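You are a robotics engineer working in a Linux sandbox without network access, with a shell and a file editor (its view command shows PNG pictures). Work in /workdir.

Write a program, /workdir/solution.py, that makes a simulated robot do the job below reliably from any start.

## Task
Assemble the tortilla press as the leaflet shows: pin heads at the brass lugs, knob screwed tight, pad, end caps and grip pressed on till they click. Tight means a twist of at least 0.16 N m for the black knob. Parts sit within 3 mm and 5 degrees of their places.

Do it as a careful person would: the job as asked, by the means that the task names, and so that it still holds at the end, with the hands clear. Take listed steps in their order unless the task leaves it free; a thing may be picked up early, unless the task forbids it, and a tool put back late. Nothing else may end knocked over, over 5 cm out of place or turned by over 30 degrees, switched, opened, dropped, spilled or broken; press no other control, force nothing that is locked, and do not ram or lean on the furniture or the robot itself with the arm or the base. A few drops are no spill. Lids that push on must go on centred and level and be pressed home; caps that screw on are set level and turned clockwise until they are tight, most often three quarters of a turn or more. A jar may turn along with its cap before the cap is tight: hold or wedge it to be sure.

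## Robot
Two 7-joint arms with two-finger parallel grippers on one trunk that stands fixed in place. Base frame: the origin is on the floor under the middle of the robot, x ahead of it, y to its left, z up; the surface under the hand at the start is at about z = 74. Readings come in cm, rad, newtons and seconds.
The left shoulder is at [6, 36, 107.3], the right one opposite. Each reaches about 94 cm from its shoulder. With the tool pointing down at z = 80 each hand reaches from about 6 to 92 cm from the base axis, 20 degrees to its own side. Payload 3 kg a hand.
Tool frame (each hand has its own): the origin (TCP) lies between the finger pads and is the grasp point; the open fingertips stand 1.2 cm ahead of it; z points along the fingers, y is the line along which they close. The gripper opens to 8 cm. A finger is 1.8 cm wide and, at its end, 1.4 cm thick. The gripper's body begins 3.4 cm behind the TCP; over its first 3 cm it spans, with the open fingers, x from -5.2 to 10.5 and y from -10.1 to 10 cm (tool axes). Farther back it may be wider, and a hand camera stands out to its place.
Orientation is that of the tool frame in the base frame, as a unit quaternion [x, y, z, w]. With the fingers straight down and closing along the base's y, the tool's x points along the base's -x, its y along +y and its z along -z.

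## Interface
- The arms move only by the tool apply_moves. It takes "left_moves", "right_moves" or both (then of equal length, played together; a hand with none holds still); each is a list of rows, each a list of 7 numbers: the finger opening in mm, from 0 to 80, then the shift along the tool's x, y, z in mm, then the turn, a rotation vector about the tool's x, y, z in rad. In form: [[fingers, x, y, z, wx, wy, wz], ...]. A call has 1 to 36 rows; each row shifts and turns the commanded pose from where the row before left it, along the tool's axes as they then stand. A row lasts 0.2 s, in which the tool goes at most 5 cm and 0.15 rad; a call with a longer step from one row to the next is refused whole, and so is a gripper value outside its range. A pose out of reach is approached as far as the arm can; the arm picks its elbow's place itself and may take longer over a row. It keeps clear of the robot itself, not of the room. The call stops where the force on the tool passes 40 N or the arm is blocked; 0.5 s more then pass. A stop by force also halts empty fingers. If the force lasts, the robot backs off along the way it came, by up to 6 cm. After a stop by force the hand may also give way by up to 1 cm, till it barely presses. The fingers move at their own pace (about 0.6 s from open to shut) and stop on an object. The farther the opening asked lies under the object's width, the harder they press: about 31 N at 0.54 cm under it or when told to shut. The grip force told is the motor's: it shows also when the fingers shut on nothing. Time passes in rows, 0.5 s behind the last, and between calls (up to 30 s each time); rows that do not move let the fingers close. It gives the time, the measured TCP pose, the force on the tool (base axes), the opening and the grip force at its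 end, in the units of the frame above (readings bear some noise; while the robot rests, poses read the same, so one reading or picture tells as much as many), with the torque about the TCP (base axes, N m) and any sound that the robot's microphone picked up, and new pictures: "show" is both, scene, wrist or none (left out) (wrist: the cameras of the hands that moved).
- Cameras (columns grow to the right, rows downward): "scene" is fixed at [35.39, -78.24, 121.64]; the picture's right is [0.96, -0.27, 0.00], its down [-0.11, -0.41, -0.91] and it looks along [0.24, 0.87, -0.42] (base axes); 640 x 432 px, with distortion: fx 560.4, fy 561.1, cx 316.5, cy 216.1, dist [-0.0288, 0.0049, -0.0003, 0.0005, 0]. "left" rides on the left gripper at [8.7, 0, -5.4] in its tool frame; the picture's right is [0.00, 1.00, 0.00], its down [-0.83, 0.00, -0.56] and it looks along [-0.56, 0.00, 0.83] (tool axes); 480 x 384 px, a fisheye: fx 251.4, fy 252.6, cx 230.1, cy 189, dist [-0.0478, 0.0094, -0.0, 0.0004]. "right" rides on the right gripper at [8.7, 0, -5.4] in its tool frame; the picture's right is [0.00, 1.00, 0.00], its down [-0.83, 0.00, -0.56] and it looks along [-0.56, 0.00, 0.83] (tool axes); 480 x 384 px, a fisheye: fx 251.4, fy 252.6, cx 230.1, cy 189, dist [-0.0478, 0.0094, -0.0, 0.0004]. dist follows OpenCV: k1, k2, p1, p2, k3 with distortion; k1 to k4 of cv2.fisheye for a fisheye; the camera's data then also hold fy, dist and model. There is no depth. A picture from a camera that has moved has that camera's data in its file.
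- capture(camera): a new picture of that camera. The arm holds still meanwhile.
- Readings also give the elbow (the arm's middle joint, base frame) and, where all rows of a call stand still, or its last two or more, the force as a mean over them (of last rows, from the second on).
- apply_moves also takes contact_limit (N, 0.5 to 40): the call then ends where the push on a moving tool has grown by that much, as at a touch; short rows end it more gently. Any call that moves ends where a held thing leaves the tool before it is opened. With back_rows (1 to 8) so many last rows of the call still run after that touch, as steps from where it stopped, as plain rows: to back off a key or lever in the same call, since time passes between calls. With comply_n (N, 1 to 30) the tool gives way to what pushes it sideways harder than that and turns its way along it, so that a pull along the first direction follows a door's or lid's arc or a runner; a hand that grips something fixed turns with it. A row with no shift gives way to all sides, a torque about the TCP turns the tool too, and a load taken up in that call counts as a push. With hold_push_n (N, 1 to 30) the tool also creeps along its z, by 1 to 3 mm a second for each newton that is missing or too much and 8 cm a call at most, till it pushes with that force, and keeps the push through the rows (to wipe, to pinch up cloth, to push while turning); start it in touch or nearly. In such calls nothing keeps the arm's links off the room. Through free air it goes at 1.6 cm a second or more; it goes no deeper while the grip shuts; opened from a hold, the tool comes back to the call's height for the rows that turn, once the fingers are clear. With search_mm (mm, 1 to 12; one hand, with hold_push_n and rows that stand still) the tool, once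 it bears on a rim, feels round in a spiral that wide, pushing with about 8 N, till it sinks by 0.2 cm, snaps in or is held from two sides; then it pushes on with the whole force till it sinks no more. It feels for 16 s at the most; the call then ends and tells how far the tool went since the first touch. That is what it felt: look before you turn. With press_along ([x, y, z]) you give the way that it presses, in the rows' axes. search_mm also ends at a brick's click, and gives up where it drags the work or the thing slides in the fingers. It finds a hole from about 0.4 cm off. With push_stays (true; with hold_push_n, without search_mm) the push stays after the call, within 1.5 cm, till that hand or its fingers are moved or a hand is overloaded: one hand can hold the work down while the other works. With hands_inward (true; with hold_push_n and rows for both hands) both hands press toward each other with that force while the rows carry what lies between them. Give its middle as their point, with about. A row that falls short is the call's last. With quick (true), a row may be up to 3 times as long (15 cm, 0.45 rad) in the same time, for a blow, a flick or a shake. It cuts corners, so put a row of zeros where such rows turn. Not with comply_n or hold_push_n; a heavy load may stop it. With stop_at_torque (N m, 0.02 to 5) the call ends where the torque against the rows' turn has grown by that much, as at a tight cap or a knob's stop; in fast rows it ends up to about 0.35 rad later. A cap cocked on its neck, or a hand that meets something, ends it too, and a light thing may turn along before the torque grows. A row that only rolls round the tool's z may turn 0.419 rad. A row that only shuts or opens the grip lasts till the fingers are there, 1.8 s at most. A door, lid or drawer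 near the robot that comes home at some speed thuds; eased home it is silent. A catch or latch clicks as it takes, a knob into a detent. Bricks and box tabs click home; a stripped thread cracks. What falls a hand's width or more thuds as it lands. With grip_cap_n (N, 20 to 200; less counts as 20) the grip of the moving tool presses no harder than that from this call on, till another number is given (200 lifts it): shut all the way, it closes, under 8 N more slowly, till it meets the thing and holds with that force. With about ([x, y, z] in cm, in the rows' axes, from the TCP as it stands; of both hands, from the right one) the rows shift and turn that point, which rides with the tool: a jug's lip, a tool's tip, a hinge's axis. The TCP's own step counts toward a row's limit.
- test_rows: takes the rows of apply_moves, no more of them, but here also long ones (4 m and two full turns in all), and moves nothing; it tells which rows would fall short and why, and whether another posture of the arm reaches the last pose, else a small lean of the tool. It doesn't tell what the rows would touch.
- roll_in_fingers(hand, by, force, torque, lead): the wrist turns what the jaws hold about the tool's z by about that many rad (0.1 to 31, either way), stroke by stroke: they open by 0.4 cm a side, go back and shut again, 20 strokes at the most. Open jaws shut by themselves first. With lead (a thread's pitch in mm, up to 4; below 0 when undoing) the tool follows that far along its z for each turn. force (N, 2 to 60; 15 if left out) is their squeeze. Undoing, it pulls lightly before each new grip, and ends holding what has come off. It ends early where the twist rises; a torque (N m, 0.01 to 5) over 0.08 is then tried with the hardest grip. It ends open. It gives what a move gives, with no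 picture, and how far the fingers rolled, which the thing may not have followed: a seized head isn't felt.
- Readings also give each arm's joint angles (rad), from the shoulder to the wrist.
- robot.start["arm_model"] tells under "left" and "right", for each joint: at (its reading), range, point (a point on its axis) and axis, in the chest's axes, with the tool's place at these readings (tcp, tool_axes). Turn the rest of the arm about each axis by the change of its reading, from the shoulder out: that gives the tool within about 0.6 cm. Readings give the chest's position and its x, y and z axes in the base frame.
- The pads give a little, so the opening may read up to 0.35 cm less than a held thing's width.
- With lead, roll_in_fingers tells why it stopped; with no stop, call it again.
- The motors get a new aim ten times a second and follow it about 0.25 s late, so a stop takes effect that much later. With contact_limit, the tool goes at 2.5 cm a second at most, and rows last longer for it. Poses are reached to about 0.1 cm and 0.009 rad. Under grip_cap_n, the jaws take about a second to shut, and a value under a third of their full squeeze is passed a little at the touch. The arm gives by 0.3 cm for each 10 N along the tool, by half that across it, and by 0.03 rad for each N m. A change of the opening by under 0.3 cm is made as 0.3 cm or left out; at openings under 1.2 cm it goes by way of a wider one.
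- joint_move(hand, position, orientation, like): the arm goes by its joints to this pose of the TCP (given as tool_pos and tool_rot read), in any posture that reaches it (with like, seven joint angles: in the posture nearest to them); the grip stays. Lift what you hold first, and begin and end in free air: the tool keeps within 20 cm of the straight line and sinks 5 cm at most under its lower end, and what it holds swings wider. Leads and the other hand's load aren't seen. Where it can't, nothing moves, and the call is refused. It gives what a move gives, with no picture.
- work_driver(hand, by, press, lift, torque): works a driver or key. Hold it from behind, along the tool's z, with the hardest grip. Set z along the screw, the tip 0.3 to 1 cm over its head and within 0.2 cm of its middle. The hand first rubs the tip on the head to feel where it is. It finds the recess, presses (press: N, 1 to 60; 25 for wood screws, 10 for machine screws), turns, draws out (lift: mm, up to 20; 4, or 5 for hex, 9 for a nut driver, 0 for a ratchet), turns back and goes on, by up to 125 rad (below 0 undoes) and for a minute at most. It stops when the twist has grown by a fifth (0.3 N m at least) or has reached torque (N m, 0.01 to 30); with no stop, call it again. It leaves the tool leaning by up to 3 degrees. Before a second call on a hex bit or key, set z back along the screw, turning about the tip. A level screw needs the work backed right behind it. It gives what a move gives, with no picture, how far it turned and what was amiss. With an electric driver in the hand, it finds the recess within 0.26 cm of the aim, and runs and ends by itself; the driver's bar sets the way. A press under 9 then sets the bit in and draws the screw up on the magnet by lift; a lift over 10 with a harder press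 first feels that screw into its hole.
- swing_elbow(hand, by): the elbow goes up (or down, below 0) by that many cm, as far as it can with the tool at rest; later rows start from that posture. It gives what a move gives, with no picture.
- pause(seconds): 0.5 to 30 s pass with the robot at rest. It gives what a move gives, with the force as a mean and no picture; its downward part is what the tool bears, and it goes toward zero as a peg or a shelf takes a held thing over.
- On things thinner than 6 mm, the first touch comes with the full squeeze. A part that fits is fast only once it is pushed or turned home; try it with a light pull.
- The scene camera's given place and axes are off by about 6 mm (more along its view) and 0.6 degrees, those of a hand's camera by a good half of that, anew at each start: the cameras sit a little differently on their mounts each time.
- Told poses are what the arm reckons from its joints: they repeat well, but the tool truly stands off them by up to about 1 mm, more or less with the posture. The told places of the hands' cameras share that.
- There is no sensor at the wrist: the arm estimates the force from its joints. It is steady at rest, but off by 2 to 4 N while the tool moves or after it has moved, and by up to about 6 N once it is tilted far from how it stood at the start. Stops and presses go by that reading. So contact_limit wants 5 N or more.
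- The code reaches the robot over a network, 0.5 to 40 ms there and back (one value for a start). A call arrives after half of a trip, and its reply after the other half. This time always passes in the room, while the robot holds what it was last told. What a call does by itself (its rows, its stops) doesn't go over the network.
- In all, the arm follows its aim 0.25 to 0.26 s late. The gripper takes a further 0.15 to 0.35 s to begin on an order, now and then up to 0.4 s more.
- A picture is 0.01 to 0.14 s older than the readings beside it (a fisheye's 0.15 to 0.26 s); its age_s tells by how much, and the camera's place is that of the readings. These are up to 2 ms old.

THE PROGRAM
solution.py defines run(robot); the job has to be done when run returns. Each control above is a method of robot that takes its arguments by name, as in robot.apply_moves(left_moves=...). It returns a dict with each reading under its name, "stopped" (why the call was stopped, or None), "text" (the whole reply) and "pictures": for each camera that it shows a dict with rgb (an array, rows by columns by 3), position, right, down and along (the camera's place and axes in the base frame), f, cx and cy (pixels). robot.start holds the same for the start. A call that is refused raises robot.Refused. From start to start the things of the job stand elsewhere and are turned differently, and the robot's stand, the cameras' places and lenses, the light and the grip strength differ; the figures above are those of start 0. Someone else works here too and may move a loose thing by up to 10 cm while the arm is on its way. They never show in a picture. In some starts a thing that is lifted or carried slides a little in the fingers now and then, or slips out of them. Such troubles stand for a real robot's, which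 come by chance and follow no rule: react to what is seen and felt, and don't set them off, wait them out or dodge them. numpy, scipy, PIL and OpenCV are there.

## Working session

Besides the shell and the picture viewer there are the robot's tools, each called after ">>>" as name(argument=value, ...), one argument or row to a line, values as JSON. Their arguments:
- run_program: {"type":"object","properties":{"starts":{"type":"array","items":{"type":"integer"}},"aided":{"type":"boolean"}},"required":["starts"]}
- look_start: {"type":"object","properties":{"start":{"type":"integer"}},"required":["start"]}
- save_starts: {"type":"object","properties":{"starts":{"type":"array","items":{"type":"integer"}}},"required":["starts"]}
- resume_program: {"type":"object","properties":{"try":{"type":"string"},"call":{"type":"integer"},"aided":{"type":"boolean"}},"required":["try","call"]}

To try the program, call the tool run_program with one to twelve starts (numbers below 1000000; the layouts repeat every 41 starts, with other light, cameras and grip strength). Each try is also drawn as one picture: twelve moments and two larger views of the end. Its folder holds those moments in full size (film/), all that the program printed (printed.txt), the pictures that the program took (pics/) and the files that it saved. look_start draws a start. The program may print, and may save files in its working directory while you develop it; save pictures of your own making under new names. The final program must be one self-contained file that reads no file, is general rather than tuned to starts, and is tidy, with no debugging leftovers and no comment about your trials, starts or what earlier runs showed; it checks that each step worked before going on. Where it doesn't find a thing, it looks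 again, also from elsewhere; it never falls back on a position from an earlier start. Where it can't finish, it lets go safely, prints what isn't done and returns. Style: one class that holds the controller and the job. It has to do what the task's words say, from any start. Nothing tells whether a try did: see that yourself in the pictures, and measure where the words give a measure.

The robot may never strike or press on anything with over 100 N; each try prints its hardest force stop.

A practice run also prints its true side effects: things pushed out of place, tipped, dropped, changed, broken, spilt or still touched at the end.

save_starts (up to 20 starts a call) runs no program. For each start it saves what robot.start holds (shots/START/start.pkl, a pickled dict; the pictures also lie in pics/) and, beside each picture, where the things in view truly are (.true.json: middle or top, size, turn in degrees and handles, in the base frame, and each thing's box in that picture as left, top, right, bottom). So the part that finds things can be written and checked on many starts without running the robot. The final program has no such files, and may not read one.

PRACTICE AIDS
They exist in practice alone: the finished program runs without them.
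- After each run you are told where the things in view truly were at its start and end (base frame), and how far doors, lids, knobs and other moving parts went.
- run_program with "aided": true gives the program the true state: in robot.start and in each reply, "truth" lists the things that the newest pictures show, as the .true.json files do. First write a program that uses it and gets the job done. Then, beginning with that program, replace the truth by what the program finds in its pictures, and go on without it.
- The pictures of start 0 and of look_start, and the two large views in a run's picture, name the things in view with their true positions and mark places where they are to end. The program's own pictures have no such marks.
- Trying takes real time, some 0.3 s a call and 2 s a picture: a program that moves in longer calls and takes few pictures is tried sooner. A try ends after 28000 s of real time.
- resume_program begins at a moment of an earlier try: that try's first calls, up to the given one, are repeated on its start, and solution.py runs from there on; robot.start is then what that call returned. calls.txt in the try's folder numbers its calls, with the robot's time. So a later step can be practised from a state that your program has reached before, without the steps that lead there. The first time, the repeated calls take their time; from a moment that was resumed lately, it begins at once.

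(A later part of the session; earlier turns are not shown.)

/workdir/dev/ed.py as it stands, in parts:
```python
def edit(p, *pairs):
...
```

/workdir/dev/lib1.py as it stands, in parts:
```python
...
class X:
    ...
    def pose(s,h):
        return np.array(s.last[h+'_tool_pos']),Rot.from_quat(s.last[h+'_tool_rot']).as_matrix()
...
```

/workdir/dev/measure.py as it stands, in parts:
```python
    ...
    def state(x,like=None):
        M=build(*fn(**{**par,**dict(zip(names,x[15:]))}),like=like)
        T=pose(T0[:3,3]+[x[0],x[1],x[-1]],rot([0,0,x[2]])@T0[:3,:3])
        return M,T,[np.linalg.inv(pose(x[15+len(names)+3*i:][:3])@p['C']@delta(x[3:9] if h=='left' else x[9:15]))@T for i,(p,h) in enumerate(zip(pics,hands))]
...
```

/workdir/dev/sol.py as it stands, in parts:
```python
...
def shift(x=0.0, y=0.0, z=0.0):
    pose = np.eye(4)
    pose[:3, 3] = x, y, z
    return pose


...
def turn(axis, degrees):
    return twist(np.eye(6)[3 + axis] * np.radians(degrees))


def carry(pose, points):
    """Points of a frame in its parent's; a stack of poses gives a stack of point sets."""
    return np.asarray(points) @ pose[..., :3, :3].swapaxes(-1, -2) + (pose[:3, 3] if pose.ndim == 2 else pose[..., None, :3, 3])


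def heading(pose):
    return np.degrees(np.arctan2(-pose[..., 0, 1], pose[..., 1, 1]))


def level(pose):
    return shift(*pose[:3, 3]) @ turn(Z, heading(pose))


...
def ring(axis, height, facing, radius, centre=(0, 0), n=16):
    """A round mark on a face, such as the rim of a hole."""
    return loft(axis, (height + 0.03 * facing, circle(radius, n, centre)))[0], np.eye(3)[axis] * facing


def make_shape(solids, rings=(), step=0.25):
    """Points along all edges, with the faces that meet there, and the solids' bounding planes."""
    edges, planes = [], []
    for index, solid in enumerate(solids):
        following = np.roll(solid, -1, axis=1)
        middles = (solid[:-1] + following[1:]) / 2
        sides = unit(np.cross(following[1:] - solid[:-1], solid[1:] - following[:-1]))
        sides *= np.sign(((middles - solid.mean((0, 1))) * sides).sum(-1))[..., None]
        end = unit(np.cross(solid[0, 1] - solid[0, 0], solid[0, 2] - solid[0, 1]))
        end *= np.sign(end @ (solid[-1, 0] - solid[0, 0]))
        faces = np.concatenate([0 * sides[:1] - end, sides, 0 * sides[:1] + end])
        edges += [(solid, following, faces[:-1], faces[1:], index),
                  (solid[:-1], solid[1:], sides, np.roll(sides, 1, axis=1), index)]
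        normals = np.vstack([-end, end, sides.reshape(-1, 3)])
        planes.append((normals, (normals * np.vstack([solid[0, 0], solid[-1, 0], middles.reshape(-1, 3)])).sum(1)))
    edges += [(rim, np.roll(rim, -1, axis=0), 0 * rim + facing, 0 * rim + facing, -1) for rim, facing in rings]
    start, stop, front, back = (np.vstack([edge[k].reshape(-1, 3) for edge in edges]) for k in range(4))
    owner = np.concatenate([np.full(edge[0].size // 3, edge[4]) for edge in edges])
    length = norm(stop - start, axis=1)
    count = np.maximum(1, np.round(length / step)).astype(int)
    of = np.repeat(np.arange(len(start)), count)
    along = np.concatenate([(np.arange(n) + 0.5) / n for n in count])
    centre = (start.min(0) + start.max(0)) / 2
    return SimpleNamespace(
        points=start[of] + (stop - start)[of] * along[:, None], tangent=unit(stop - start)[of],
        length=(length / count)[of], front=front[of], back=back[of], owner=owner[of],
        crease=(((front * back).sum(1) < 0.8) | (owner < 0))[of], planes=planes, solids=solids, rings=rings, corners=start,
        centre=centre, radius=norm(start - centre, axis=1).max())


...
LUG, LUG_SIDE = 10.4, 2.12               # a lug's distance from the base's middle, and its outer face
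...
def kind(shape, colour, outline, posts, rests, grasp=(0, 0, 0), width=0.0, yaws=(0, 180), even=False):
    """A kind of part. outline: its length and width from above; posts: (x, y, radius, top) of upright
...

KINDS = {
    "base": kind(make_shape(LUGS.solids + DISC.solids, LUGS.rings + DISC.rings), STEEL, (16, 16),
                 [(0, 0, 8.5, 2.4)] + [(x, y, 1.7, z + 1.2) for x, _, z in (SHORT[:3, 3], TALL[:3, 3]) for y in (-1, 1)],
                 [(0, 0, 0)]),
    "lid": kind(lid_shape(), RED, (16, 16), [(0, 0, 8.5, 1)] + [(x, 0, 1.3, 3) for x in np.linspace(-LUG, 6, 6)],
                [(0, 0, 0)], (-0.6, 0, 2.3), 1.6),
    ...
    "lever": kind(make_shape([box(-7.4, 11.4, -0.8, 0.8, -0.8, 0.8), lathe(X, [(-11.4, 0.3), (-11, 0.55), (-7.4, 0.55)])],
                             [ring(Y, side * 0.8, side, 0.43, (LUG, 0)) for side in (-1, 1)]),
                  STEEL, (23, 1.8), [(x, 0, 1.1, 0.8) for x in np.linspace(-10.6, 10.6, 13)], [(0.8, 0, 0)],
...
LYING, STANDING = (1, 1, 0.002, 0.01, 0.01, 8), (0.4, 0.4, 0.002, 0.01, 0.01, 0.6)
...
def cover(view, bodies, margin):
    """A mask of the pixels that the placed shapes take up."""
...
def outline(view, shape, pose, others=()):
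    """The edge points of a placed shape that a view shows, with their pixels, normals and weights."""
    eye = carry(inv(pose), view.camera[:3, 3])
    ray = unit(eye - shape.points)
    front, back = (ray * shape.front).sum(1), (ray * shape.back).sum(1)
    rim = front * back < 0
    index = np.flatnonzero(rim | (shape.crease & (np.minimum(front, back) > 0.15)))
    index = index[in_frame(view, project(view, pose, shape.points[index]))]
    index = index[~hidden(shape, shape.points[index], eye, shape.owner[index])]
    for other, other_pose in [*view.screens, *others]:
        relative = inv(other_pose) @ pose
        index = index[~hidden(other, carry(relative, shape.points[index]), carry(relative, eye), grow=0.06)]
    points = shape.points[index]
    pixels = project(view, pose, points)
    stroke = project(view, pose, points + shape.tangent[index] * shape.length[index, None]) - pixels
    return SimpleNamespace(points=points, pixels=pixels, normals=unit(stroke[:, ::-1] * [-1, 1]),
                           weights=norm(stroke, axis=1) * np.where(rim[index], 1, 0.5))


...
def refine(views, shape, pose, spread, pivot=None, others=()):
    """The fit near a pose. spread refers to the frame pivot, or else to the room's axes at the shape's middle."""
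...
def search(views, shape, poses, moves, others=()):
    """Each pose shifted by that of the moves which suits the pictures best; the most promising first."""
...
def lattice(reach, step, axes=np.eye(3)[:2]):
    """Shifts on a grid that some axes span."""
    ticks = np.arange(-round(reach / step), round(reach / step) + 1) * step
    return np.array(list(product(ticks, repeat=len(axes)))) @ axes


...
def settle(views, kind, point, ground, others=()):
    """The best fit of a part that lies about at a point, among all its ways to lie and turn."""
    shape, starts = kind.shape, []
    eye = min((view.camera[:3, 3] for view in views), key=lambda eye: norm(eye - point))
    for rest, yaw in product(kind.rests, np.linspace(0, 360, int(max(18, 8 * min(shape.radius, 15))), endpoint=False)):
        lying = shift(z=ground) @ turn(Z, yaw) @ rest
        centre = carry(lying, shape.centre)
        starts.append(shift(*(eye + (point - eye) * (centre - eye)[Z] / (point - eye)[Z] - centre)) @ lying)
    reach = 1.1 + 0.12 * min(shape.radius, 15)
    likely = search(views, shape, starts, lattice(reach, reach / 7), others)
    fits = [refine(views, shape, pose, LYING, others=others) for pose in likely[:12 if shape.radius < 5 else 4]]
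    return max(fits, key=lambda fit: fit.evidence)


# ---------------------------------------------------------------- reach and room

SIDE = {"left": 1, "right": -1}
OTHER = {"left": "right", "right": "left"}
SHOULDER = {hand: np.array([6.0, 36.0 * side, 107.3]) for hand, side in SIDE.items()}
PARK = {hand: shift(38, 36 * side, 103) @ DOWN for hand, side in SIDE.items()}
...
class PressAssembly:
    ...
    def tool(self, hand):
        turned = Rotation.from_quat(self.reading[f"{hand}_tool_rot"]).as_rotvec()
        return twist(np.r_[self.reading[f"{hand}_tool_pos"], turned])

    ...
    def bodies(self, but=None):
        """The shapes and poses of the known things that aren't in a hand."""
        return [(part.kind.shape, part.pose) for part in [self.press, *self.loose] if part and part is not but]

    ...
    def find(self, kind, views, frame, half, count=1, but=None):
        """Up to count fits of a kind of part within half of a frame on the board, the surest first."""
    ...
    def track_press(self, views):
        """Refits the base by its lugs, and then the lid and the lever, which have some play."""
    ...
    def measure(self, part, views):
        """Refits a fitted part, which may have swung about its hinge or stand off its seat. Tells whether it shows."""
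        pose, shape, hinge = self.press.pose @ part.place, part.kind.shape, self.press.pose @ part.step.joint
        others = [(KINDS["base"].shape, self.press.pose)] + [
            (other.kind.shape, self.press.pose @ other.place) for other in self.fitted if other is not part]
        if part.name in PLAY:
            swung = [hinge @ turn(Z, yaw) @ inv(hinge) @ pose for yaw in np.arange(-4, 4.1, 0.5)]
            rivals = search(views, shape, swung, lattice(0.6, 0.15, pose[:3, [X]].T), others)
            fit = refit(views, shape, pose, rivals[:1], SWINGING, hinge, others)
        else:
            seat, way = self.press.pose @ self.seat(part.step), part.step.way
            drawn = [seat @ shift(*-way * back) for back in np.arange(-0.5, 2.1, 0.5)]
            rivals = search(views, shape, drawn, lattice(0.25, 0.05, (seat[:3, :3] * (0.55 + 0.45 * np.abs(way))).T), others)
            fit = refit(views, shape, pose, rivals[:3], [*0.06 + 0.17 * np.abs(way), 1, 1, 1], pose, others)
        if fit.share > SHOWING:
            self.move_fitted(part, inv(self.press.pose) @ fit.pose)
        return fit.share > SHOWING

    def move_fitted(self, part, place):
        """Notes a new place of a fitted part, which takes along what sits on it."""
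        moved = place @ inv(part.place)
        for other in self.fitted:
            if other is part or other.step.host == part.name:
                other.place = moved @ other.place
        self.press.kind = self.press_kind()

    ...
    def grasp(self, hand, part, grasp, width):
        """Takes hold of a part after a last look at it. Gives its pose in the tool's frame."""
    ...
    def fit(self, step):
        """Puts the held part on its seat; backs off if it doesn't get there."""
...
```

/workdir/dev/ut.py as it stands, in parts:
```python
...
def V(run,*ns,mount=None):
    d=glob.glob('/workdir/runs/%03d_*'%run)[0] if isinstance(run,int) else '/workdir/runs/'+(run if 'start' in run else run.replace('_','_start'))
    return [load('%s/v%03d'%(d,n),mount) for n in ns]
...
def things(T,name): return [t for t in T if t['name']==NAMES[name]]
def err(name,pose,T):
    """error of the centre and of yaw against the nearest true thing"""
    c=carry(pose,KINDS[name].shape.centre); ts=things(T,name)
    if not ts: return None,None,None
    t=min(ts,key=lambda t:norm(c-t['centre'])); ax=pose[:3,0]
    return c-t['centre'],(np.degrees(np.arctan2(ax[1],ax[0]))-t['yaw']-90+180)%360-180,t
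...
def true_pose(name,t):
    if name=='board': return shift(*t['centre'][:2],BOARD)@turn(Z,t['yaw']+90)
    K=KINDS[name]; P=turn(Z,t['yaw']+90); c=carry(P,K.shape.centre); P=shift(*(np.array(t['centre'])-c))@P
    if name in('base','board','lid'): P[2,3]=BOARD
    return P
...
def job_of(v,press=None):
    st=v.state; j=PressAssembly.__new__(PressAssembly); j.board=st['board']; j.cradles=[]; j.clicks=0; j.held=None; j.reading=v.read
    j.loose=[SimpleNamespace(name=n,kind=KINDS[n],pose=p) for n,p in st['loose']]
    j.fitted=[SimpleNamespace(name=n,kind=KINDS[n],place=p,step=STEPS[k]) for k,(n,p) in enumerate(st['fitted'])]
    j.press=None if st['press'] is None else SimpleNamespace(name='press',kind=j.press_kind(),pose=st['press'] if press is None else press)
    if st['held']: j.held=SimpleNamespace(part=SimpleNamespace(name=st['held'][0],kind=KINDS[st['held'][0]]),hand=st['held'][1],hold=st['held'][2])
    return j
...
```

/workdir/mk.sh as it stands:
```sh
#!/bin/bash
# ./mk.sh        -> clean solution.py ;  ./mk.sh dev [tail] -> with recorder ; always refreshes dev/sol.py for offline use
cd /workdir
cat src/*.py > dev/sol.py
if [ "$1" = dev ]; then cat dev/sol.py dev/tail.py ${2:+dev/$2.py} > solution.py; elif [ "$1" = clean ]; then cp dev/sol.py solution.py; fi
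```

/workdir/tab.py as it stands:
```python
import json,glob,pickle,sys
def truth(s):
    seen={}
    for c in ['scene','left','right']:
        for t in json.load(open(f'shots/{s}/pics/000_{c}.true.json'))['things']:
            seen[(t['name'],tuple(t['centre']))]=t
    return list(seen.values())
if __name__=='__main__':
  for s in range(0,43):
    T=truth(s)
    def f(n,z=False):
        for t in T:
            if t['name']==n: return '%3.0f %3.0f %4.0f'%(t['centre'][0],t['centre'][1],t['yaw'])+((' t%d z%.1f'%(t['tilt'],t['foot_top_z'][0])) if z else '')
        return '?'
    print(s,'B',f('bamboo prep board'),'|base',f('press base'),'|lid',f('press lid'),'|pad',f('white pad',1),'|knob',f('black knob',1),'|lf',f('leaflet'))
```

```bash
cd /workdir; grep -v "^ *measure" runs/032_start33/log.txt | awk '/do_step 0/{p=1} /do_step 1/{p=0} p' | cut -c1-200
```

```text
> do_step 0 lid @44
 > locate lid @44
  .46 r joint t 104 elbow [ -7. -23. 134.] q3 0.56 at [ 38.   -36.07 103.  ] F [2.2, -0.3, 0.1] op 8.0
  .49 l joint t 108 elbow [ 32.  31. 127.] q3 -0.09 at [75.85 26.38 90.46] F [-1.6, 0.5, 1.2] op 8.0
  .53 l joint t 116 elbow [ 32.  33. 127.] q3 0.04 at [75.9  26.38 90.44] F [-1.1, 0.3, -1.1] op 8.0
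  find lid v010 | share 0.62 at [75.47 25.01 75.4 ] h -101 up 1.00 err [-0.04  0.   -0.  ] dyaw -0.3 tilt 0
 > pick left lid @55
  track lid ['v011'] share 0.63 err [-0.02 -0.   -0.  ] dyaw -0.3 tilt 0
  .59 l apply {'contact_limit': 9} at [75.58 25.55 77.66] F [-1.9, -0.5, 0.1] op 3.12
  fingers l 0.0 1.6
 > line_up lid @61
  .62 l apply {} at [75.56 25.56 89.33] F [-1.3, -0.1, 0.0] op 0.0 heard: thud stopped in row 3 (left hand): the held thing left the tool; the commanded pose is now the measured one
  !! SETBACK a part slipped out of the fingers
> recover @62
 fingers l 0.9 1.0
 .64 l apply {'contact_limit': 7} at [75.54 25.56 92.88] F [-0.7, 0.1, -1.2] op 1.0
 > locate press @64
  .66 l joint t 137 elbow [ -7.  23. 134.] q3 0.56 at [ 37.98  36.   102.98] F [-0.7, -1.2, 0.2] op 1.0
  .69 r joint t 141 elbow [ 24. -26. 132.] q3 -0.03 at [61.09 -4.78 91.49] F [1.7, -1.2, 2.0] op 8.0
  .73 r joint t 149 elbow [ 24. -26. 132.] q3 0.05 at [61.07 -4.85 91.51] F [1.3, -1.8, -0.3] op 8.0
  find press v013 | share 0.66 at [61.07 -4.82 75.4 ] h -36 up 1.00 err [ 0.07 -0.02  0.  ] dyaw -0.0 tilt 0
> do_step 0 lid @75
 > locate lid @75
  .77 r joint t 156 elbow [ -7. -23. 134.] q3 0.56 at [ 38.02 -35.97 102.98] F [3.6, -1.0, 1.5] op 8.0
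  .80 l joint t 162 elbow [ 31.  31. 127.] q3 -0.10 at [75.73 26.49 90.39] F [-0.7, -0.2, 0.5] op 7.96
  .84 l joint t 169 elbow [ 32.  33. 127.] q3 0.02 at [75.77 26.5  90.44] F [-1.8, -0.6, 0.6] op 7.96
  find lid v015 | share 0.63 at [75.61 25.13 75.4 ] h -102 up 1.00 err [-0.07  0.01 -0.  ] dyaw -0.1 tilt 0
 > pick left lid @86
  track lid ['v016'] share 0.61 err [-0.03 -0.02 -0.  ] dyaw 0.0 tilt 0
  .90 l apply {'contact_limit': 9} at [75.77 25.69 77.64] F [-1.1, -0.5, 2.3] op 3.08
  fingers l 0.0 1.6
 > line_up lid @92
  .94 l joint t 186 elbow [ 30.  29. 128.] q3 0.02 at [72.47 14.56 89.76] F [-1.6, -0.3, 0.2] op 0.0 heard: thud stopped (left hand): the held thing left the tool; the commanded pose is now the measur
  !! SETBACK a part slipped out of the fingers
> recover @94
 fingers l 0.9 1.0
 .96 l apply {'contact_limit': 7} at [72.42 14.54 93.23] F [-0.8, 0.4, -0.4] op 1.0
 > locate press @96
  .98 l joint t 193 elbow [ -7.  23. 134.] q3 0.56 at [ 38.01  36.05 102.99] F [-1.3, -0.8, 0.4] op 1.0
  .101 r joint t 198 elbow [ 24. -25. 132.] q3 -0.02 at [61.1  -4.77 91.47] F [0.3, -1.8, 1.2] op 8.0
  .105 r joint t 205 elbow [ 24. -26. 132.] q3 0.03 at [61.09 -4.84 91.51] F [0.8, -0.5, 0.5] op 8.0
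  find press v018 | share 0.65 at [60.86 -4.65 75.4 ] h -36 up 1.00 err [-0.14  0.15  0.  ] dyaw -0.1 tilt 0
> do_step 0 lid @107
 > locate lid @107
  .109 r joint t 213 elbow [ -7. -23. 134.] q3 0.56 at [ 38.   -36.02 102.98] F [0.7, -0.4, 1.2] op 8.0
  .112 l joint t 218 elbow [ 30.  29. 128.] q3 0.02 at [72.33 15.42 90.41] F [-1.4, 0.0, 2.4] op 7.96
  .116 l joint t 225 elbow [ 29.  25. 128.] q3 -0.32 at [72.32 15.45 90.43] F [-1.0, -0.5, 0.9] op 7.96
  find lid v020 | share 0.58 at [73.36 16.32 75.4 ] h -85 up 1.00 err [ 0.02  0.03 -0.  ] dyaw -0.8 tilt 0
  .122 l joint t 236 elbow [ 30.  30. 128.] q3 0.03 at [73.2  17.87 90.48] F [-1.9, 0.8, 0.5] op 7.96
  find lid v022 | share 0.61 at [73.34 16.32 75.4 ] h -85 up 1.00 err [ 0.01  0.03 -0.  ] dyaw -1.0 tilt 0
 > pick left lid @124
  track lid ['v023'] share 0.66 err [ 0.01  0.05 -0.  ] dyaw -1.0 tilt 0
  .128 l apply {'contact_limit': 9} at [73.33 16.87 77.71] F [-1.3, -0.2, 0.3] op 3.12
  fingers l 0.0 1.6
  .130 l apply {} at [73.3  16.88 81.76] F [-0.7, -0.9, -1.4] op 0.0 stopped in row 4 (left hand): the held thing left the tool; the commanded pose is now the measured one
  !! SETBACK a part slipped out of the fingers
> recover @130
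 fingers l 0.9 1.0
 .132 l apply {'contact_limit': 7} at [73.25 16.89 85.24] F [-0.7, -0.6, -0.7] op 1.0
 > locate press @132
  .134 l joint t 258 elbow [ -7.  23. 134.] q3 0.56 at [ 37.98  36.01 102.95] F [-1.7, 0.0, 0.2] op 1.0
  .137 r joint t 262 elbow [ 24. -25. 132.] q3 -0.02 at [60.9  -4.63 91.48] F [1.1, -2.4, 1.6] op 8.0
  .141 r joint t 269 elbow [ 24. -26. 132.] q3 0.03 at [60.86 -4.67 91.47] F [3.0, -1.1, 1.6] op 8.0
  find press v025 | share 0.64 at [61.05 -4.83 75.4 ] h -36 up 1.00 err [ 0.05 -0.03  0.  ] dyaw -0.1 tilt 0
> do_step 0 lid @143
 > locate lid @143
  .145 r joint t 277 elbow [ -7. -23. 134.] q3 0.56 at [ 38.   -36.02 102.99] F [3.0, -0.8, 1.1] op 8.0
  .148 l joint t 282 elbow [ 31.  30. 128.] q3 0.03 at [73.29 17.81 90.45] F [-2.2, -1.0, 0.6] op 8.0
  .152 l joint t 289 elbow [ 29.  25. 127.] q3 -0.33 at [73.24 17.83 90.47] F [-2.8, -0.8, -0.3] op 8.0
  find lid v027 | share 0.62 at [73.42 16.27 75.4 ] h -86 up 1.00 err [-0.   -0.01 -0.  ] dyaw -0.5 tilt 0
 > pick left lid @154
  .156 l joint t 299 elbow [ 31.  29. 127.] q3 0.04 at [73.35 16.85 88.52] F [0.2, -0.3, 0.3] op 3.14
  track lid ['v028'] share 0.64 err [-0. -0. -0.] dyaw -0.4 tilt 0
  .160 l apply {'contact_limit': 9} at [73.36 16.88 77.77] F [-0.4, -0.3, 1.2] op 3.14
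  fingers l 0.0 1.6
 > line_up lid @162
  .164 l joint t 312 elbow [ 26.  21. 129.] q3 0.00 at [60.61 -4.43 89.4 ] F [-1.5, 0.4, -6.1] op 1.6
  hold v029 share 0.66 [ 0.01  0.02  0.1   0.1  -0.42  0.29] err [ 0.02  0.   -0.06] dyaw -0.3 tilt 0
  press ['v029'] share 0.58 at [60.97 -4.75] -36.1 err [-0.03  0.05  0.  ] dyaw -0.1 tilt 0
  .168 l apply {'contact_limit': 9} at [60.52 -4.43 83.67] F [-0.3, -0.3, -3.3] op 1.6
  hold v030 share 0.69 [ 0.02  0.02  0.1   0.05 -0.41  0.36] err [-0.03  0.04 -0.02] dyaw -0.9 tilt 0
  press ['v029', 'v030'] share 0.66 at [61.02 -4.85] -36.3 err [ 0.02 -0.05  0.  ] dyaw -0.3 tilt 0
 > lower lid @170
  .172 l apply {'contact_limit': 7} at [60.59 -4.5  80.16] F [-2.0, 0.6, -4.8] op 1.6 stopped in row 20 (left hand): the force on the tool changed by as much as was asked; the commanded pose now lies 
 short_by -0.04
 fingers l 2.3 2.28
 .174 l apply {'contact_limit': 7} at [60.58 -4.51 83.64] F [0.4, -0.5, -1.3] op 2.28
 > inspect lid @174
  .176 l joint t 338 elbow [ -7.  23. 134.] q3 0.56 at [ 38.02  36.   102.99] F [-1.2, -1.2, 0.0] op 2.28
  .179 r joint t 342 elbow [ 22. -25. 133.] q3 -0.02 at [56.85 -1.7  91.39] F [1.2, -1.1, 1.7] op 8.0
  .183 r joint t 349 elbow [ 25. -29. 133.] q3 0.41 at [56.89 -1.79 91.45] F [1.6, -0.9, 1.0] op 8.0
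  press ['v031', 'v032'] share 0.57 at [61.12 -4.77] -36.4 err [0.12 0.03 0.  ] dyaw -0.4 tilt 0
```

```bash
cd /workdir; for s in 0 1 5 20 22; do grep -B1 "SETBACK a part slipped" runs/032_start$s/log.txt | grep "left the tool" | cut -c1-150; done; grep -h "contact_limit': 25" runs/032_start*/log.txt | grep -v "left the tool" | cut -c1-120 | head -30; cat dev/ed.py; cat dev/t4.py
```

```text
 .24 r apply {'contact_limit': 25} at [48.4   2.07 80.4 ] F [1.0, 0.8, -0.2] op 1.64 stopped in row 20 (right hand): the held thing left the tool; the
 .28 r apply {'contact_limit': 25} at [50.97 10.23 80.45] F [1.0, -1.2, -1.0] op 3.31 stopped in row 21 (right hand): the held thing left the tool; th
 .27 r apply {'contact_limit': 25} at [47.81 -1.73 80.34] F [1.1, 1.5, -0.4] op 1.87 stopped in row 27 (right hand): the held thing left the tool; the
 .29 l apply {'contact_limit': 25} at [56.7   1.36 80.44] F [1.3, -3.3, -0.7] op 3.3 stopped in row 20 (left hand): the held thing left the tool; the 
 .112 r apply {'contact_limit': 25} at [51.96 -5.04 80.44] F [0.6, -0.7, -0.8] op 2.27 stopped in row 28 (right hand): the held thing left the tool; t
   .426 l apply {} at [61.41 33.95 81.04] F [1.6, -3.6, 1.9] op 0.32 stopped in row 4 (left hand): the held thing left the tool; the commanded pose is
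 .26 r apply {'contact_limit': 25} at [50.23 -1.06 80.46] F [-0.1, -0.5, 0.0] op 2.09 stopped in row 22 (right hand): the held thing left the tool; th
 .51 l apply {'contact_limit': 25} at [69.09 19.1  77.54] F [0.4, -1.7, 0.1] op 4.3
 .58 r apply {'contact_limit': 25} at [44.81  9.89 80.43] F [-0.4, 1.0, -3.3] op 4.29
 .59 r apply {'contact_limit': 25} at [51.46 -5.52 80.34] F [-3.7, -1.2, -3.4] op 4.29
 .27 r apply {'contact_limit': 25} at [48.62  3.22 77.67] F [-1.8, 2.6, -1.2] op 4.3
 .28 r apply {'contact_limit': 25} at [50.91 -2.53 77.7 ] F [-2.6, 3.1, -1.0] op 4.3
 .53 r apply {'contact_limit': 25} at [50.72 -2.78 77.55] F [4.0, 3.0, -0.1] op 4.3
 .55 l apply {'contact_limit': 25} at [54.78  7.23 80.45] F [-4.7, -8.1, 0.8] op 4.29
 .76 l apply {'contact_limit': 25} at [59.42 15.29 80.39] F [2.8, 3.1, -1.5] op 4.29
 .77 l apply {'contact_limit': 25} at [55.21  8.75 80.35] F [4.4, 4.7, -5.6] op 4.29
 .92 l apply {'contact_limit': 25} at [76.5  17.09 77.51] F [1.8, -2.4, -0.2] op 4.29
 .49 r apply {'contact_limit': 25} at [ 49.73 -11.01  80.36] F [-2.1, 3.4, -1.5] op 4.3
 .67 r apply {'contact_limit': 25} at [ 47.25 -13.35  80.46] F [-5.9, -2.3, 2.0] op 4.3 stopped in row 11 (right hand): 
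 .26 r apply {'contact_limit': 25} at [46.71 -8.14 77.56] F [-2.5, 5.3, -0.3] op 4.3
 .24 r apply {'contact_limit': 25} at [ 47.68 -11.85  77.61] F [-2.6, 3.4, 0.3] op 4.3
 .30 l apply {'contact_limit': 25} at [52.59  1.29 77.67] F [0.0, -2.6, -5.7] op 4.3
 .23 r apply {'contact_limit': 25} at [68.16  4.09 80.2 ] F [1.7, -2.4, -1.6] op 4.3
 .40 r apply {'contact_limit': 25} at [ 51.09 -13.74  77.77] F [1.8, 3.5, -4.4] op 4.3
 .49 r apply {'contact_limit': 25} at [ 53.12 -17.73  80.34] F [-7.2, 2.9, 3.6] op 4.28
 .24 r apply {'contact_limit': 25} at [43.03  1.16 77.56] F [-5.4, -0.9, 4.5] op 4.3
 .25 r apply {'contact_limit': 25} at [43.63 -0.26 77.57] F [-4.0, 0.7, -0.5] op 4.3
def edit(p, *pairs):
    p='/workdir/src/'+{'a':'a_geometry','b':'b_seeing','c':'c_planning','d':'d_job'}[p]+'.py'
    s=open(p).read()
    for a,b in pairs:
        if isinstance(a,tuple):
            assert s.count(a[0])==1,(s.count(a[0]),a[0])
            i=s.index(a[0]); j=s.index(a[1],i); s=s[:i]+b+s[j:]
        else:
            assert s.count(a)==1,(s.count(a),a); s=s.replace(a,b)
    open(p,'w').write(s)
from ut import *
for s in range(int(sys.argv[1]),int(sys.argv[2])):
    board,press,loose=true_world(s); t0=time.time()
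    posts=np.vstack([posts_at(p.kind.posts,p.pose) for p in loose])
    line='%2d B(%.0f,%.0f) (%.0f,%.0f,%4.0f) e%5.1f'%(s,*board[:2,3],*press[:2,3],heading(press),job_effort(press,board,loose))
    for k in range(4):
        p=plan_drag(press,board,loose,posts)
        if p is None: break
        press=p[2][-1]; line+=' -> %s%s n%d (%.0f,%.0f,%4.0f) e%4.1f'%(p[0][0],'T' if p[1][0,3]>0 else 'S',len(p[2]),*press[:2,3],heading(press),job_effort(press,board,loose))
    w=list(loose); d=''
    own=np.vstack([KINDS["base"].posts] + [posts_at(st.kind.posts, st.seat) for st in STEPS if st.way[Z]])
    for st in STEPS:
        part=next(p for p in w if p.name==st.name); w=[o for o in w if o is not part]
        take=taking(st.kind,part.pose,board,own,press); seat=seating(st,press,board); pr=pairing(st.kind,take,seat)
        h,g=np.unravel_index(pr.argmin(),pr.shape)
        d+=' '+('LR'[h]+('' if st.kind.even else str(g)) if pr.min()<10 else ('rel' if take.min()+seat.min()<10 else 'BAD'+st.name))
    print(line,'|',d,'%.0fs'%(time.time()-t0),flush=True)
```

```bash
cd /workdir
./py - <<'E'
from ed import *
edit('a',('def make_shape(solids, rings=(), step=0.25):\n    """Points along all edges, with the faces that meet there, and the solids\' bounding planes."""',
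 'def make_shape(solids, rings=(), step=0.25, ends=1):\n    """Points along all edges, with the faces that meet there, and the solids\' bounding planes. The edges that\n    cross the x axis count ends times as much as the others."""'),
 ("length=(length / count)[of], front","length=(length / count)[of], stress=np.where(np.abs(stop - start)[of, X] < 0.01, ends, 1),\n        front"),
 ("[ring(Y, side * 0.8, side, 0.43, (LUG, 0)) for side in (-1, 1)]),","[ring(Y, side * 0.8, side, 0.43, (LUG, 0)) for side in (-1, 1)], ends=ENDS),"),
 ("KINDS = {","import os; ENDS=float(os.environ.get('ENDS',5))\nKINDS = {"))
edit('b',("weights=norm(stroke, axis=1) * np.where(rim[index], 1, 0.5))","weights=norm(stroke, axis=1) * shape.stress[index] * np.where(rim[index], 1, 0.5))"))
E
./mk.sh lib
cat > dev/t_lever.py <<'E'
from ut import *
import re
for s in [0,1,3,5,12,20,22,38,14,27,33]:
    log=open(f'runs/032_start{s}/log.txt').read()
    ns=[int(n) for n in re.findall(r'find lever v(\d+)',log[log.index('do_step 5'):])][:3]
    out=''
    for n in ns:
        vs=V(f'032_{s}',n-1,n); j=job_of(vs[1]); part=next((p for p in j.loose if p.name=='lever'),None)
        if part is None: continue
        f=j.find(part.kind,vs,level(part.pose),(14,14),but=part)
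        e,dy,t=err('lever',f[0].pose,vs[1].truth) if f else (0,0,0)
        out+=' | %.2f %s %.1f'%(f[0].share,e[:2],dy) if f else ' | none'
    print(s,out,flush=True)
E
for e in 1 5; do ENDS=$e ./py dev/t_lever.py > /tmp/l$e.txt & done; wait; cat /tmp/l1.txt /tmp/l5.txt
```

```text
0  | 0.70 [ 4.03 -0.11] 179.2 | 0.76 [-0.06 -0.07] -0.7 | 0.71 [ 0.02 -0.11] -0.7
1  | 0.66 [-0.07  0.03] 0.2
3  | 0.74 [ 0.07 -0.06] 0.1
5  | 0.77 [0.14 0.02] 0.1
12  | 0.67 [ 4.15 -0.08] -179.9 | 0.64 [-0.04  0.06] -0.1 | 0.64 [ 4.11 -0.1 ] 180.0
20  | 0.67 [-0.09  0.04] 0.3
22  | 0.66 [1.09 0.05] -0.3
38  | 0.71 [ 0.06 -0.02] 0.2
14  | 0.76 [0.03 0.01] 0.1 | 0.78 [ 0.08 -0.08] 0.3
27  | 0.61 [3.95 0.01] 179.9 | 0.60 [0.11 0.01] 0.2 | 0.59 [0.19 0.04] -0.2
33  | 0.74 [ 4.11 -0.08] 179.7 | 0.77 [-0.02  0.11] -0.4 | 0.75 [ 4.12 -0.05] 179.9
0  | 0.66 [ 4.03 -0.11] 179.2 | 0.71 [-0.06 -0.07] -0.7 | 0.67 [ 0.02 -0.11] -0.7
1  | 0.65 [-0.07  0.03] 0.2
3  | 0.70 [ 0.07 -0.06] 0.1
5  | 0.73 [0.14 0.02] 0.1
12  | 0.64 [ 4.15 -0.08] -179.9 | 0.63 [-0.04  0.05] -0.1 | 0.62 [ 4.11 -0.1 ] 180.0
20  | 0.64 [-0.09  0.04] 0.2
22  | 0.67 [3.98 0.03] 179.7
38  | 0.68 [ 0.05 -0.02] 0.2
14  | 0.71 [0.03 0.01] 0.1 | 0.74 [ 0.07 -0.08] 0.3
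27  | 0.54 [3.95 0.01] 179.9 | 0.53 [0.11 0.01] 0.2 | 0.54 [3.96 0.03] 179.9
33  | 0.66 [ 4.12 -0.08] 179.7 | 0.70 [-0.02  0.11] -0.4 | 0.66 [ 3.93 -0.04] 179.9
```

```bash
cd /workdir; ./py - <<'E'
from ed import *
edit('b',("""    fits = [refine(views, shape, pose, LYING, others=others) for pose in likely[:12 if shape.radius < 5 else 4]]
    return max(fits, key=lambda fit: fit.evidence)""",
"""    fits = [refine(views, shape, pose, LYING, others=others) for pose in likely[:12 if shape.radius < 5 else 4]]
    if kind.outline[0] > 2 * kind.outline[1]:
        best = max(fits, key=lambda fit: fit.evidence).pose
        middle = shift(*carry(best, shape.centre))
        ways = search(views, shape, [best, middle @ turn(Z, 180) @ inv(middle) @ best],
                      lattice(0.45 * shape.radius, 0.1, level(best)[:3, [X]].T), others)
        fits += [refine(views, shape, pose, LYING, others=others) for pose in ways]
        if DBG: print('   ', ['%.2f %.0f %.1f %.0f' % (f.share, f.evidence, f.pose[0, 3], heading(f.pose)) for f in fits])
    return max(fits, key=lambda fit: fit.evidence)"""))
edit('a',("import os; ","import os; DBG=os.environ.get('DBG'); "))
E
./mk.sh lib; for e in 1 4; do DBG=1 ENDS=$e ./py dev/t_lever.py > /tmp/l$e.txt & done; wait; grep -v "^  " /tmp/l1.txt; cat /tmp/l4.txt | awk '/^  /{if(!p)print; p=1; next} {print; p=0}'
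```

```text
0  | 0.69 [ 0.02 -0.13] -0.7 | 0.76 [-0.06 -0.07] -0.7 | 0.71 [ 0.02 -0.11] -0.7
1  | 0.66 [-0.07  0.03] 0.2
3  | 0.74 [ 0.07 -0.06] 0.1
5  | 0.77 [0.14 0.02] 0.1
12  | 0.66 [0.09 0.05] 0.0 | 0.64 [-0.04  0.06] -0.1 | 0.65 [0.1  0.05] -0.0
20  | 0.67 [-0.09  0.04] 0.3
22  | 0.73 [-0.03  0.05] -0.3
38  | 0.71 [ 0.04 -0.02] 0.2
14  | 0.76 [0.03 0.01] 0.1 | 0.78 [ 0.08 -0.08] 0.3
27  | 0.61 [-0.05  0.01] -0.1 | 0.60 [0.11 0.01] 0.2 | 0.60 [-0.04  0.04] -0.1
33  | 0.72 [-0.02  0.09] -0.3 | 0.77 [-0.02  0.11] -0.4 | 0.74 [-0.08  0.11] -0.2
    ['0.52 251 70.0 0', '0.67 434 70.5 -180', '0.67 435 70.5 -180', '0.50 225 70.5 0', '0.67 434 70.5 -180', '0.66 457 66.5 0']
0  | 0.66 [ 0.02 -0.13] -0.7 | 0.72 [-0.06 -0.07] -0.7 | 0.68 [ 0.02 -0.11] -0.7
    ['0.65 431 65.5 -2', '0.65 430 65.5 -2', '0.45 189 66.0 178', '0.40 131 66.0 177', '0.65 431 65.5 -2', '0.65 377 69.7 178']
1  | 0.65 [-0.07  0.03] 0.2
    ['0.71 509 62.5 1', '0.51 268 62.5 -179', '0.51 269 62.5 -179', '0.71 509 62.5 1', '0.71 509 62.5 1', '0.70 462 66.5 -179']
3  | 0.71 [ 0.07 -0.06] 0.1
    ['0.74 498 66.7 0', '0.53 283 67.2 -180', '0.53 284 67.2 -180', '0.74 497 66.7 0', '0.74 496 66.7 0', '0.73 461 70.7 -180']
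5  | 0.74 [0.15 0.02] 0.1
    ['0.65 379 70.5 178', '0.54 279 67.4 -2', '0.50 231 70.4 -2', '0.65 379 70.5 178', '0.65 379 70.5 178', '0.64 402 66.4 -2']
12  | 0.64 [0.1  0.05] 0.0 | 0.63 [-0.04  0.05] -0.1 | 0.64 [0.1  0.05] -0.0
    ['0.45 176 70.6 178', '0.64 421 70.5 -2', '0.64 420 70.5 -2', '0.47 197 70.6 179', '0.65 421 70.5 -2', '0.62 370 74.6 179']
20  | 0.65 [-0.08  0.04] 0.3
    ['0.55 295 67.4 -0', '0.68 447 69.9 180', '0.68 448 69.9 180', '0.52 259 69.6 -0', '0.68 447 69.9 180', '0.70 508 65.9 -0']
22  | 0.70 [-0.03  0.05] -0.3
    ['0.69 491 57.7 1', '0.50 260 57.8 -179', '0.50 258 57.8 -179', '0.68 471 57.8 1', '0.69 492 57.7 1', '0.67 418 61.8 -179']
38  | 0.69 [ 0.03 -0.02] 0.2
    ['0.72 492 67.1 1', '0.52 264 66.9 -179', '0.72 492 67.1 1', '0.52 262 66.9 -179', '0.72 492 67.1 1', '0.69 437 71.1 -179']
14  | 0.72 [0.03 0.01] 0.1 | 0.75 [ 0.07 -0.08] 0.3
    ['0.47 195 65.1 -0', '0.55 302 65.0 180', '0.55 302 65.0 180', '0.47 194 65.1 -0', '0.55 302 65.0 180', '0.57 343 61.0 -0']
27  | 0.57 [-0.05  0.01] -0.1 | 0.54 [0.11 0.01] 0.2 | 0.57 [-0.04  0.04] -0.1
    ['0.68 439 70.0 178', '0.52 249 69.8 -2', '0.54 281 68.4 -2', '0.68 439 70.0 178', '0.68 439 70.0 178', '0.67 467 65.9 -2']
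33  | 0.67 [-0.02  0.09] -0.4 | 0.71 [-0.02  0.11] -0.4 | 0.68 [-0.08  0.11] -0.2
```

```bash
cd /workdir; cat > dev/t_lever2.py <<'E'
from ut import *
import re
K=KINDS['lever']
def fill(views,pose,others):
    tot=0
    for v in views:
        m=(cover(v,[(K.shape,pose)],0)>0)&(cover(v,v.screens,1)==0); t=v.tints@K.colour
        ring_=(cover(v,[(K.shape,pose)],8)>0)&~m
        if m.any(): tot+=(t[m]-np.median(t[ring_])-0.5).sum()
    return tot
for s in [0,1,3,5,12,20,22,38,14,27,33]:
    log=open(f'runs/032_start{s}/log.txt').read()
    ns=[int(n) for n in re.findall(r'find lever v(\d+)',log[log.index('do_step 5'):])][:2]
    out=''
    for n in ns+[5]:
        vs=V(f'032_{s}',n-1,n)
        if n==5: vs=vs[1:]
        P=true_pose('lever',things(vs[-1].truth,'lever')[0]); others=job_of(vs[-1]).bodies() if 0 else []
        a=refine(vs,K.shape,P,LYING); b=refine(vs,K.shape,a.pose@shift(4)@turn(Z,180),LYING)
        out+=' | %.0f %.0f  fill %.0f %.0f'%(a.evidence,a.evidence-b.evidence,fill(vs,a.pose,others),fill(vs,a.pose,others)-fill(vs,b.pose,others))
    print(s,out,flush=True)
E
for e in 1 4; do ENDS=$e ./py dev/t_lever2.py > /tmp/l$e.txt & done; wait; cat /tmp/l1.txt /tmp/l4.txt
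```

```text
0  | 404 29  fill 9480 1616 | 425 62  fill 8830 1095 | 152 36  fill 1047 479
1  | 365 18  fill 9424 1130 | 99 36  fill 897 376
3  | 446 37  fill 9755 1256 | 135 39  fill 934 378
5  | 463 21  fill 10011 1258 | 151 44  fill 746 261
12  | 361 30  fill 7657 1442 | 306 64  fill 7664 1460 | 170 33  fill -158 284
20  | 370 50  fill 10611 1484 | 133 31  fill 1060 362
22  | 437 43  fill 10078 1610 | 178 45  fill 817 488
38  | 424 32  fill 9722 1252 | 101 47  fill 1091 334
14  | 467 45  fill 10713 1401 | 481 33  fill 10728 1339 | 163 42  fill 1024 563
27  | 317 24  fill 7885 1439 | 285 43  fill 7922 1486 | 163 26  fill 295 326
33  | 433 29  fill 9295 1655 | 435 60  fill 9072 1097 | 171 40  fill 829 487
0  | 457 23  fill 9465 1601 | 496 108  fill 8831 1097 | 150 47  fill 1041 496
1  | 431 31  fill 9432 1137 | 98 48  fill 896 373
3  | 509 48  fill 9755 1257 | 137 51  fill 935 392
5  | 497 36  fill 10008 1254 | 152 52  fill 737 244
12  | 403 25  fill 7658 1433 | 358 105  fill 7666 1462 | 188 47  fill -182 247
20  | 421 51  fill 10610 1479 | 133 43  fill 1057 361
22  | 508 61  fill 10056 1587 | 187 57  fill 813 485
38  | 491 74  fill 9725 1255 | 93 54  fill 1090 324
14  | 492 56  fill 10704 1392 | 517 40  fill 10729 1339 | 163 55  fill 1025 533
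27  | 344 42  fill 7891 1445 | 297 53  fill 7927 1496 | 164 34  fill 297 321
33  | 472 33  fill 9294 1659 | 485 94  fill 9074 1101 | 184 54  fill 838 495
```

```bash
cd /workdir; ./py - <<'E'
from ed import *
edit('a',('def make_shape(solids, rings=(), step=0.25, ends=1):\n    """Points along all edges, with the faces that meet there, and the solids\' bounding planes. The edges that\n    cross the x axis count ends times as much as the others."""',
 'def make_shape(solids, rings=(), step=0.25):\n    """Points along all edges, with the faces that meet there, and the solids\' bounding planes. Very long edges\n    count less, or they would drown out a part\'s ends."""'),
 ("stress=np.where(np.abs(stop - start)[of, X] < 0.01, ends, 1),\n        front","stress=np.where(length > 15, ENDS, 1)[of], front"),
 (", ends=ENDS),","),"))
edit('b',("        if DBG: print('   ', ['%.2f %.0f %.1f %.0f' % (f.share, f.evidence, f.pose[0, 3], heading(f.pose)) for f in fits])\n",""))
E
./mk.sh lib; ENDS=0.25 ./py dev/t_lever2.py > /tmp/l1.txt & ENDS=0.25 ./py dev/t_lever.py > /tmp/l4.txt; wait; sed 's/fill [-0-9]* [0-9]*//g' /tmp/l1.txt; cat /tmp/l4.txt
cat > dev/t_lever3.py <<'E'
from ut import *
import re
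# on-press lever/lid measure: error of the relative X against truth, from perturbed starts
name=sys.argv[1]
for s in [0,1,3,5,12,20,22,38,14,27]:
    log=open(f'runs/032_start{s}/log.txt').read()
    pairs=re.findall(r"measure %s \['v(\d+)', 'v(\d+)'\]"%name,log); pairs=sorted(set(pairs))[:3]; out=''
    for a,b in pairs:
        vs=V(f'032_{s}',int(a),int(b)); T=vs[0].truth
        if not things(T,name) or not things(T,'base'): continue
        B=true_pose('base',things(T,'base')[0]); t=things(T,name)[0]['centre']
        tx=carry(inv(B),t)[0]+(1.5 if name=='lid' else 0); res=[]
        for d in (-1.2,-0.3,0,0.5):
            j=job_of(vs[1])
            if j.held:
                for v in vs:
                    if len(v.screens)<2: v.screens.append((j.held.part.kind.shape,v.tool@v.state['held'][2]))
            part=next(p for p in j.fitted if p.name==name); j.move_fitted(part,shift(tx+d-part.place[0,3])@part.place)
            j.track_press(vs); res.append(part.place[0,3]-tx)
        out+=' | %s%s true %.2f %s'%(a,'h' if j.held else ' ',tx,np.array(res))
    print(s,out,flush=True)
E
ENDS=0.25 ./py dev/t_lever3.py lever
```

```text
Traceback (most recent call last):
  File "/workdir/dev/t_lever2.py", line 1, in <module>
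    from ut import *
  File "/workdir/dev/ut.py", line 3, in <module>
    from sol import *
  File "/workdir/dev/sol.py", line 145, in <module>
    FINGER_EDGES = make_shape([], [(np.array(ends) * [1, side, 1], unit(np.array([1, 0, -1]))) for side in (-1, 1) for ends in (
  File "/workdir/dev/sol.py", line 118, in make_shape
    length=(length / count)[of], stress=np.where(length > 15, ENDS, 1)[of], front=front[of], back=back[of], owner=owner[of],
                                                              ^^^^
NameError: name 'ENDS' is not defined
Traceback (most recent call last):
  File "/workdir/dev/t_lever.py", line 1, in <module>
    from ut import *
  File "/workdir/dev/ut.py", line 3, in <module>
    from sol import *
  File "/workdir/dev/sol.py", line 145, in <module>
    FINGER_EDGES = make_shape([], [(np.array(ends) * [1, side, 1], unit(np.array([1, 0, -1]))) for side in (-1, 1) for ends in (
  File "/workdir/dev/sol.py", line 118, in make_shape
    length=(length / count)[of], stress=np.where(length > 15, ENDS, 1)[of], front=front[of], back=back[of], owner=owner[of],
                                                              ^^^^
NameError: name 'ENDS' is not defined
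Traceback (most recent call last):
  File "/workdir/dev/t_lever3.py", line 1, in <module>
    from ut import *
  File "/workdir/dev/ut.py", line 3, in <module>
    from sol import *
  File "/workdir/dev/sol.py", line 145, in <module>
    FINGER_EDGES = make_shape([], [(np.array(ends) * [1, side, 1], unit(np.array([1, 0, -1]))) for side in (-1, 1) for ends in (
  File "/workdir/dev/sol.py", line 118, in make_shape
    length=(length / count)[of], stress=np.where(length > 15, ENDS, 1)[of], front=front[of], back=back[of], owner=owner[of],
                                                              ^^^^
NameError: name 'ENDS' is not defined
```

```bash
cd /workdir; ./py - <<'E'
from ed import *
edit('a',("import os; DBG=os.environ.get('DBG'); ENDS=float(os.environ.get('ENDS',5))\n",""),("ENDS, 1)[of]","0.25, 1)[of]"))
edit('d',("lattice(0.6, 0.15, pose[:3, [X]].T)","lattice(2.0, 0.1, pose[:3, [X]].T)"))
E
./mk.sh lib; ./py dev/t_lever2.py > /tmp/l1.txt & ./py dev/t_lever.py > /tmp/l4.txt; wait; sed 's/fill [-0-9]* [0-9]*//g' /tmp/l1.txt; cat /tmp/l4.txt;  ./py dev/t_lever3.py lever > /tmp/l1.txt &  ./py dev/t_lever3.py lid > /tmp/l2.txt; wait; cat /tmp/l1.txt /tmp/l2.txt
```

```text
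0  | 132 31   | 129 62   | 57 35  
1  | 113 21   | 45 36  
3  | 144 36   | 60 39  
5  | 129 22   | 62 42  
12  | 129 43   | 95 63   | 63 33  
20  | 125 42   | 52 31  
22  | 144 41   | 72 44  
38  | 129 32   | 51 41  
14  | 145 44   | 144 32   | 65 43  
27  | 95 30   | 72 42   | 58 25  
33  | 131 28   | 127 60   | 68 41  
0  | 0.60 [ 0.02 -0.14] -0.6 | 0.68 [-0.06 -0.07] -0.7 | 0.61 [ 0.02 -0.11] -0.7
1  | 0.57 [-0.07  0.03] 0.2
3  | 0.63 [ 0.07 -0.06] 0.1
5  | 0.61 [0.14 0.02] 0.1
12  | 0.61 [0.09 0.07] -0.4 | 0.59 [-0.04  0.05] -0.1 | 0.59 [0.1  0.05] -0.2
20  | 0.59 [-0.09  0.04] 0.3
22  | 0.62 [-0.03  0.06] -0.3
38  | 0.59 [ 0.04 -0.01] 0.1
14  | 0.65 [0.03 0.01] 0.1 | 0.65 [ 0.07 -0.08] 0.3
27  | 0.51 [-0.05  0.08] -0.7 | 0.49 [0.11 0.01] 0.2 | 0.50 [-0.04  0.08] -0.8
33  | 0.60 [-0.02  0.09] -0.4 | 0.66 [-0.02  0.12] -0.4 | 0.58 [-0.08  0.12] -0.2
0  | 083  true -0.00 [-0.04 -0.06 -0.04  0.27] | 088h true -0.00 [-0.07 -0.16 -0.06 -0.05] | 090  true -0.07 [-0.02 -0.06 -0.01  0.14]
1  | 069  true 0.00 [ 0.07 -0.01  0.06  0.24] | 074h true 0.00 [ 0.05 -0.09  0.05  0.06] | 076  true -0.07 [ 0.01 -0.11  0.01  0.22]
3  | 065  true 0.00 [ 0.01 -0.06 -0.01  0.19] | 070h true 0.00 [ 0.03 -0.23  0.03  0.04] | 072  true -0.22 [ 0.05 -0.07  0.04  0.13]
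5  | 072  true 0.00 [ 0.   -0.06 -0.01  0.08] | 077h true 0.00 [ 0.02 -0.17  0.02  0.03] | 079  true -0.14 [-0.01 -0.06 -0.01  0.07]
12  | 081  true -0.73 [ 0.03 -0.02  0.03  0.27] | 086h true -0.73 [ 0.03 -0.19  0.03  0.03] | 090h true -0.73 [ 0.03 -0.19  0.03  0.03]
20  | 106  true 0.14 [-0.04 -0.07 -0.04  0.  ] | 109  true 0.28 [-0.09 -0.15 -0.1  -0.1 ] | 114h true 0.28 [-1.17 -0.16 -0.04 -0.04]
22  | 076  true -1.21 [-0.04 -0.08 -0.04  0.41] | 081h true -1.21 [-0.04 -0.06 -0.04 -0.04] | 083  true -1.30 [ 0.03 -0.08  0.03  0.46]
38  | 077  true -0.07 [-0.04 -0.07 -0.03 -0.03] | 082h true -0.07 [-0.02 -0.18 -0.01  0.01] | 084  true -0.07 [-0.04 -0.09 -0.04 -0.04]
14  | 070  true 0.22 [ 0.02 -0.03  0.01  0.29] | 073  true 0.05 [ 0.02 -0.02  0.01  0.34] | 078h true 0.05 [ 0.01 -0.15  0.01  0.02]
27  | 075  true 0.00 [ 0.05 -0.06  0.03  0.28] | 080h true 0.00 [-0.03 -0.14 -0.03  0.01] | 084h true 0.00 [-0.04 -0.15 -0.04 -0.02]
0  | 026  true 0.01 [0.05 0.03 0.05 0.06] | 035h true 0.01 [0.03 0.01 0.03 0.05] | 037  true 0.01 [0.07 0.05 0.07 0.08]
1  | 019  true 0.01 [ 0.01 -0.02  0.01  0.04] | 024h true 0.01 [0.03 0.02 0.03 0.04] | 026  true 0.01 [0.03 0.02 0.03 0.06]
3  | 014  true 0.02 [0.02 0.   0.02 0.05] | 019h true 0.02 [0.07 0.06 0.07 0.08] | 021  true 0.10 [ 0.   -0.    0.01  0.03]
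5  | 019  true -0.08 [-0.09 -0.09 -0.02  0.03] | 024h true -0.08 [0.02 0.01 0.02 0.03] | 026  true 0.08 [ 0.02 -0.02  0.06  0.08]
12  | 011  true 0.07 [-0.06 -0.03  0.    0.02] | 016h true 0.07 [0.03 0.01 0.02 0.03] | 018  true 0.15 [-0.1  -0.09 -0.06 -0.01]
20  | 038  true 0.00 [ 0.08 -0.05  0.08  0.12] | 043h true -0.06 [0.05 0.03 0.04 0.06] | 045  true 0.07 [ 0.21 -0.03  0.19  0.23]
22  | 025  true -0.12 [0.11 0.1  0.11 0.14] | 030h true -0.12 [ 0.06 -0.02  0.1   0.16] | 032  true 0.15 [ 0.01 -0.01  0.    0.08]
38  | 024  true 0.09 [-0.04 -0.04 -0.04 -0.01] | 029h true 0.09 [-0.04 -0.05 -0.05 -0.03] | 031  true 0.02 [0.09 0.08 0.09 0.1 ]
14  | 017  true 0.06 [0.03 0.02 0.03 0.05] | 022h true 0.06 [0.07 0.06 0.07 0.08] | 024  true 0.06 [-0.01 -0.02 -0.01 -0.  ]
27  | 014  true 0.04 [-0.05 -0.08 -0.02  0.03] | 019h true 0.04 [ 0.   -0.02 -0.01 -0.  ] | 021  true 0.12 [ 0.04 -0.02  0.02  0.08]
```

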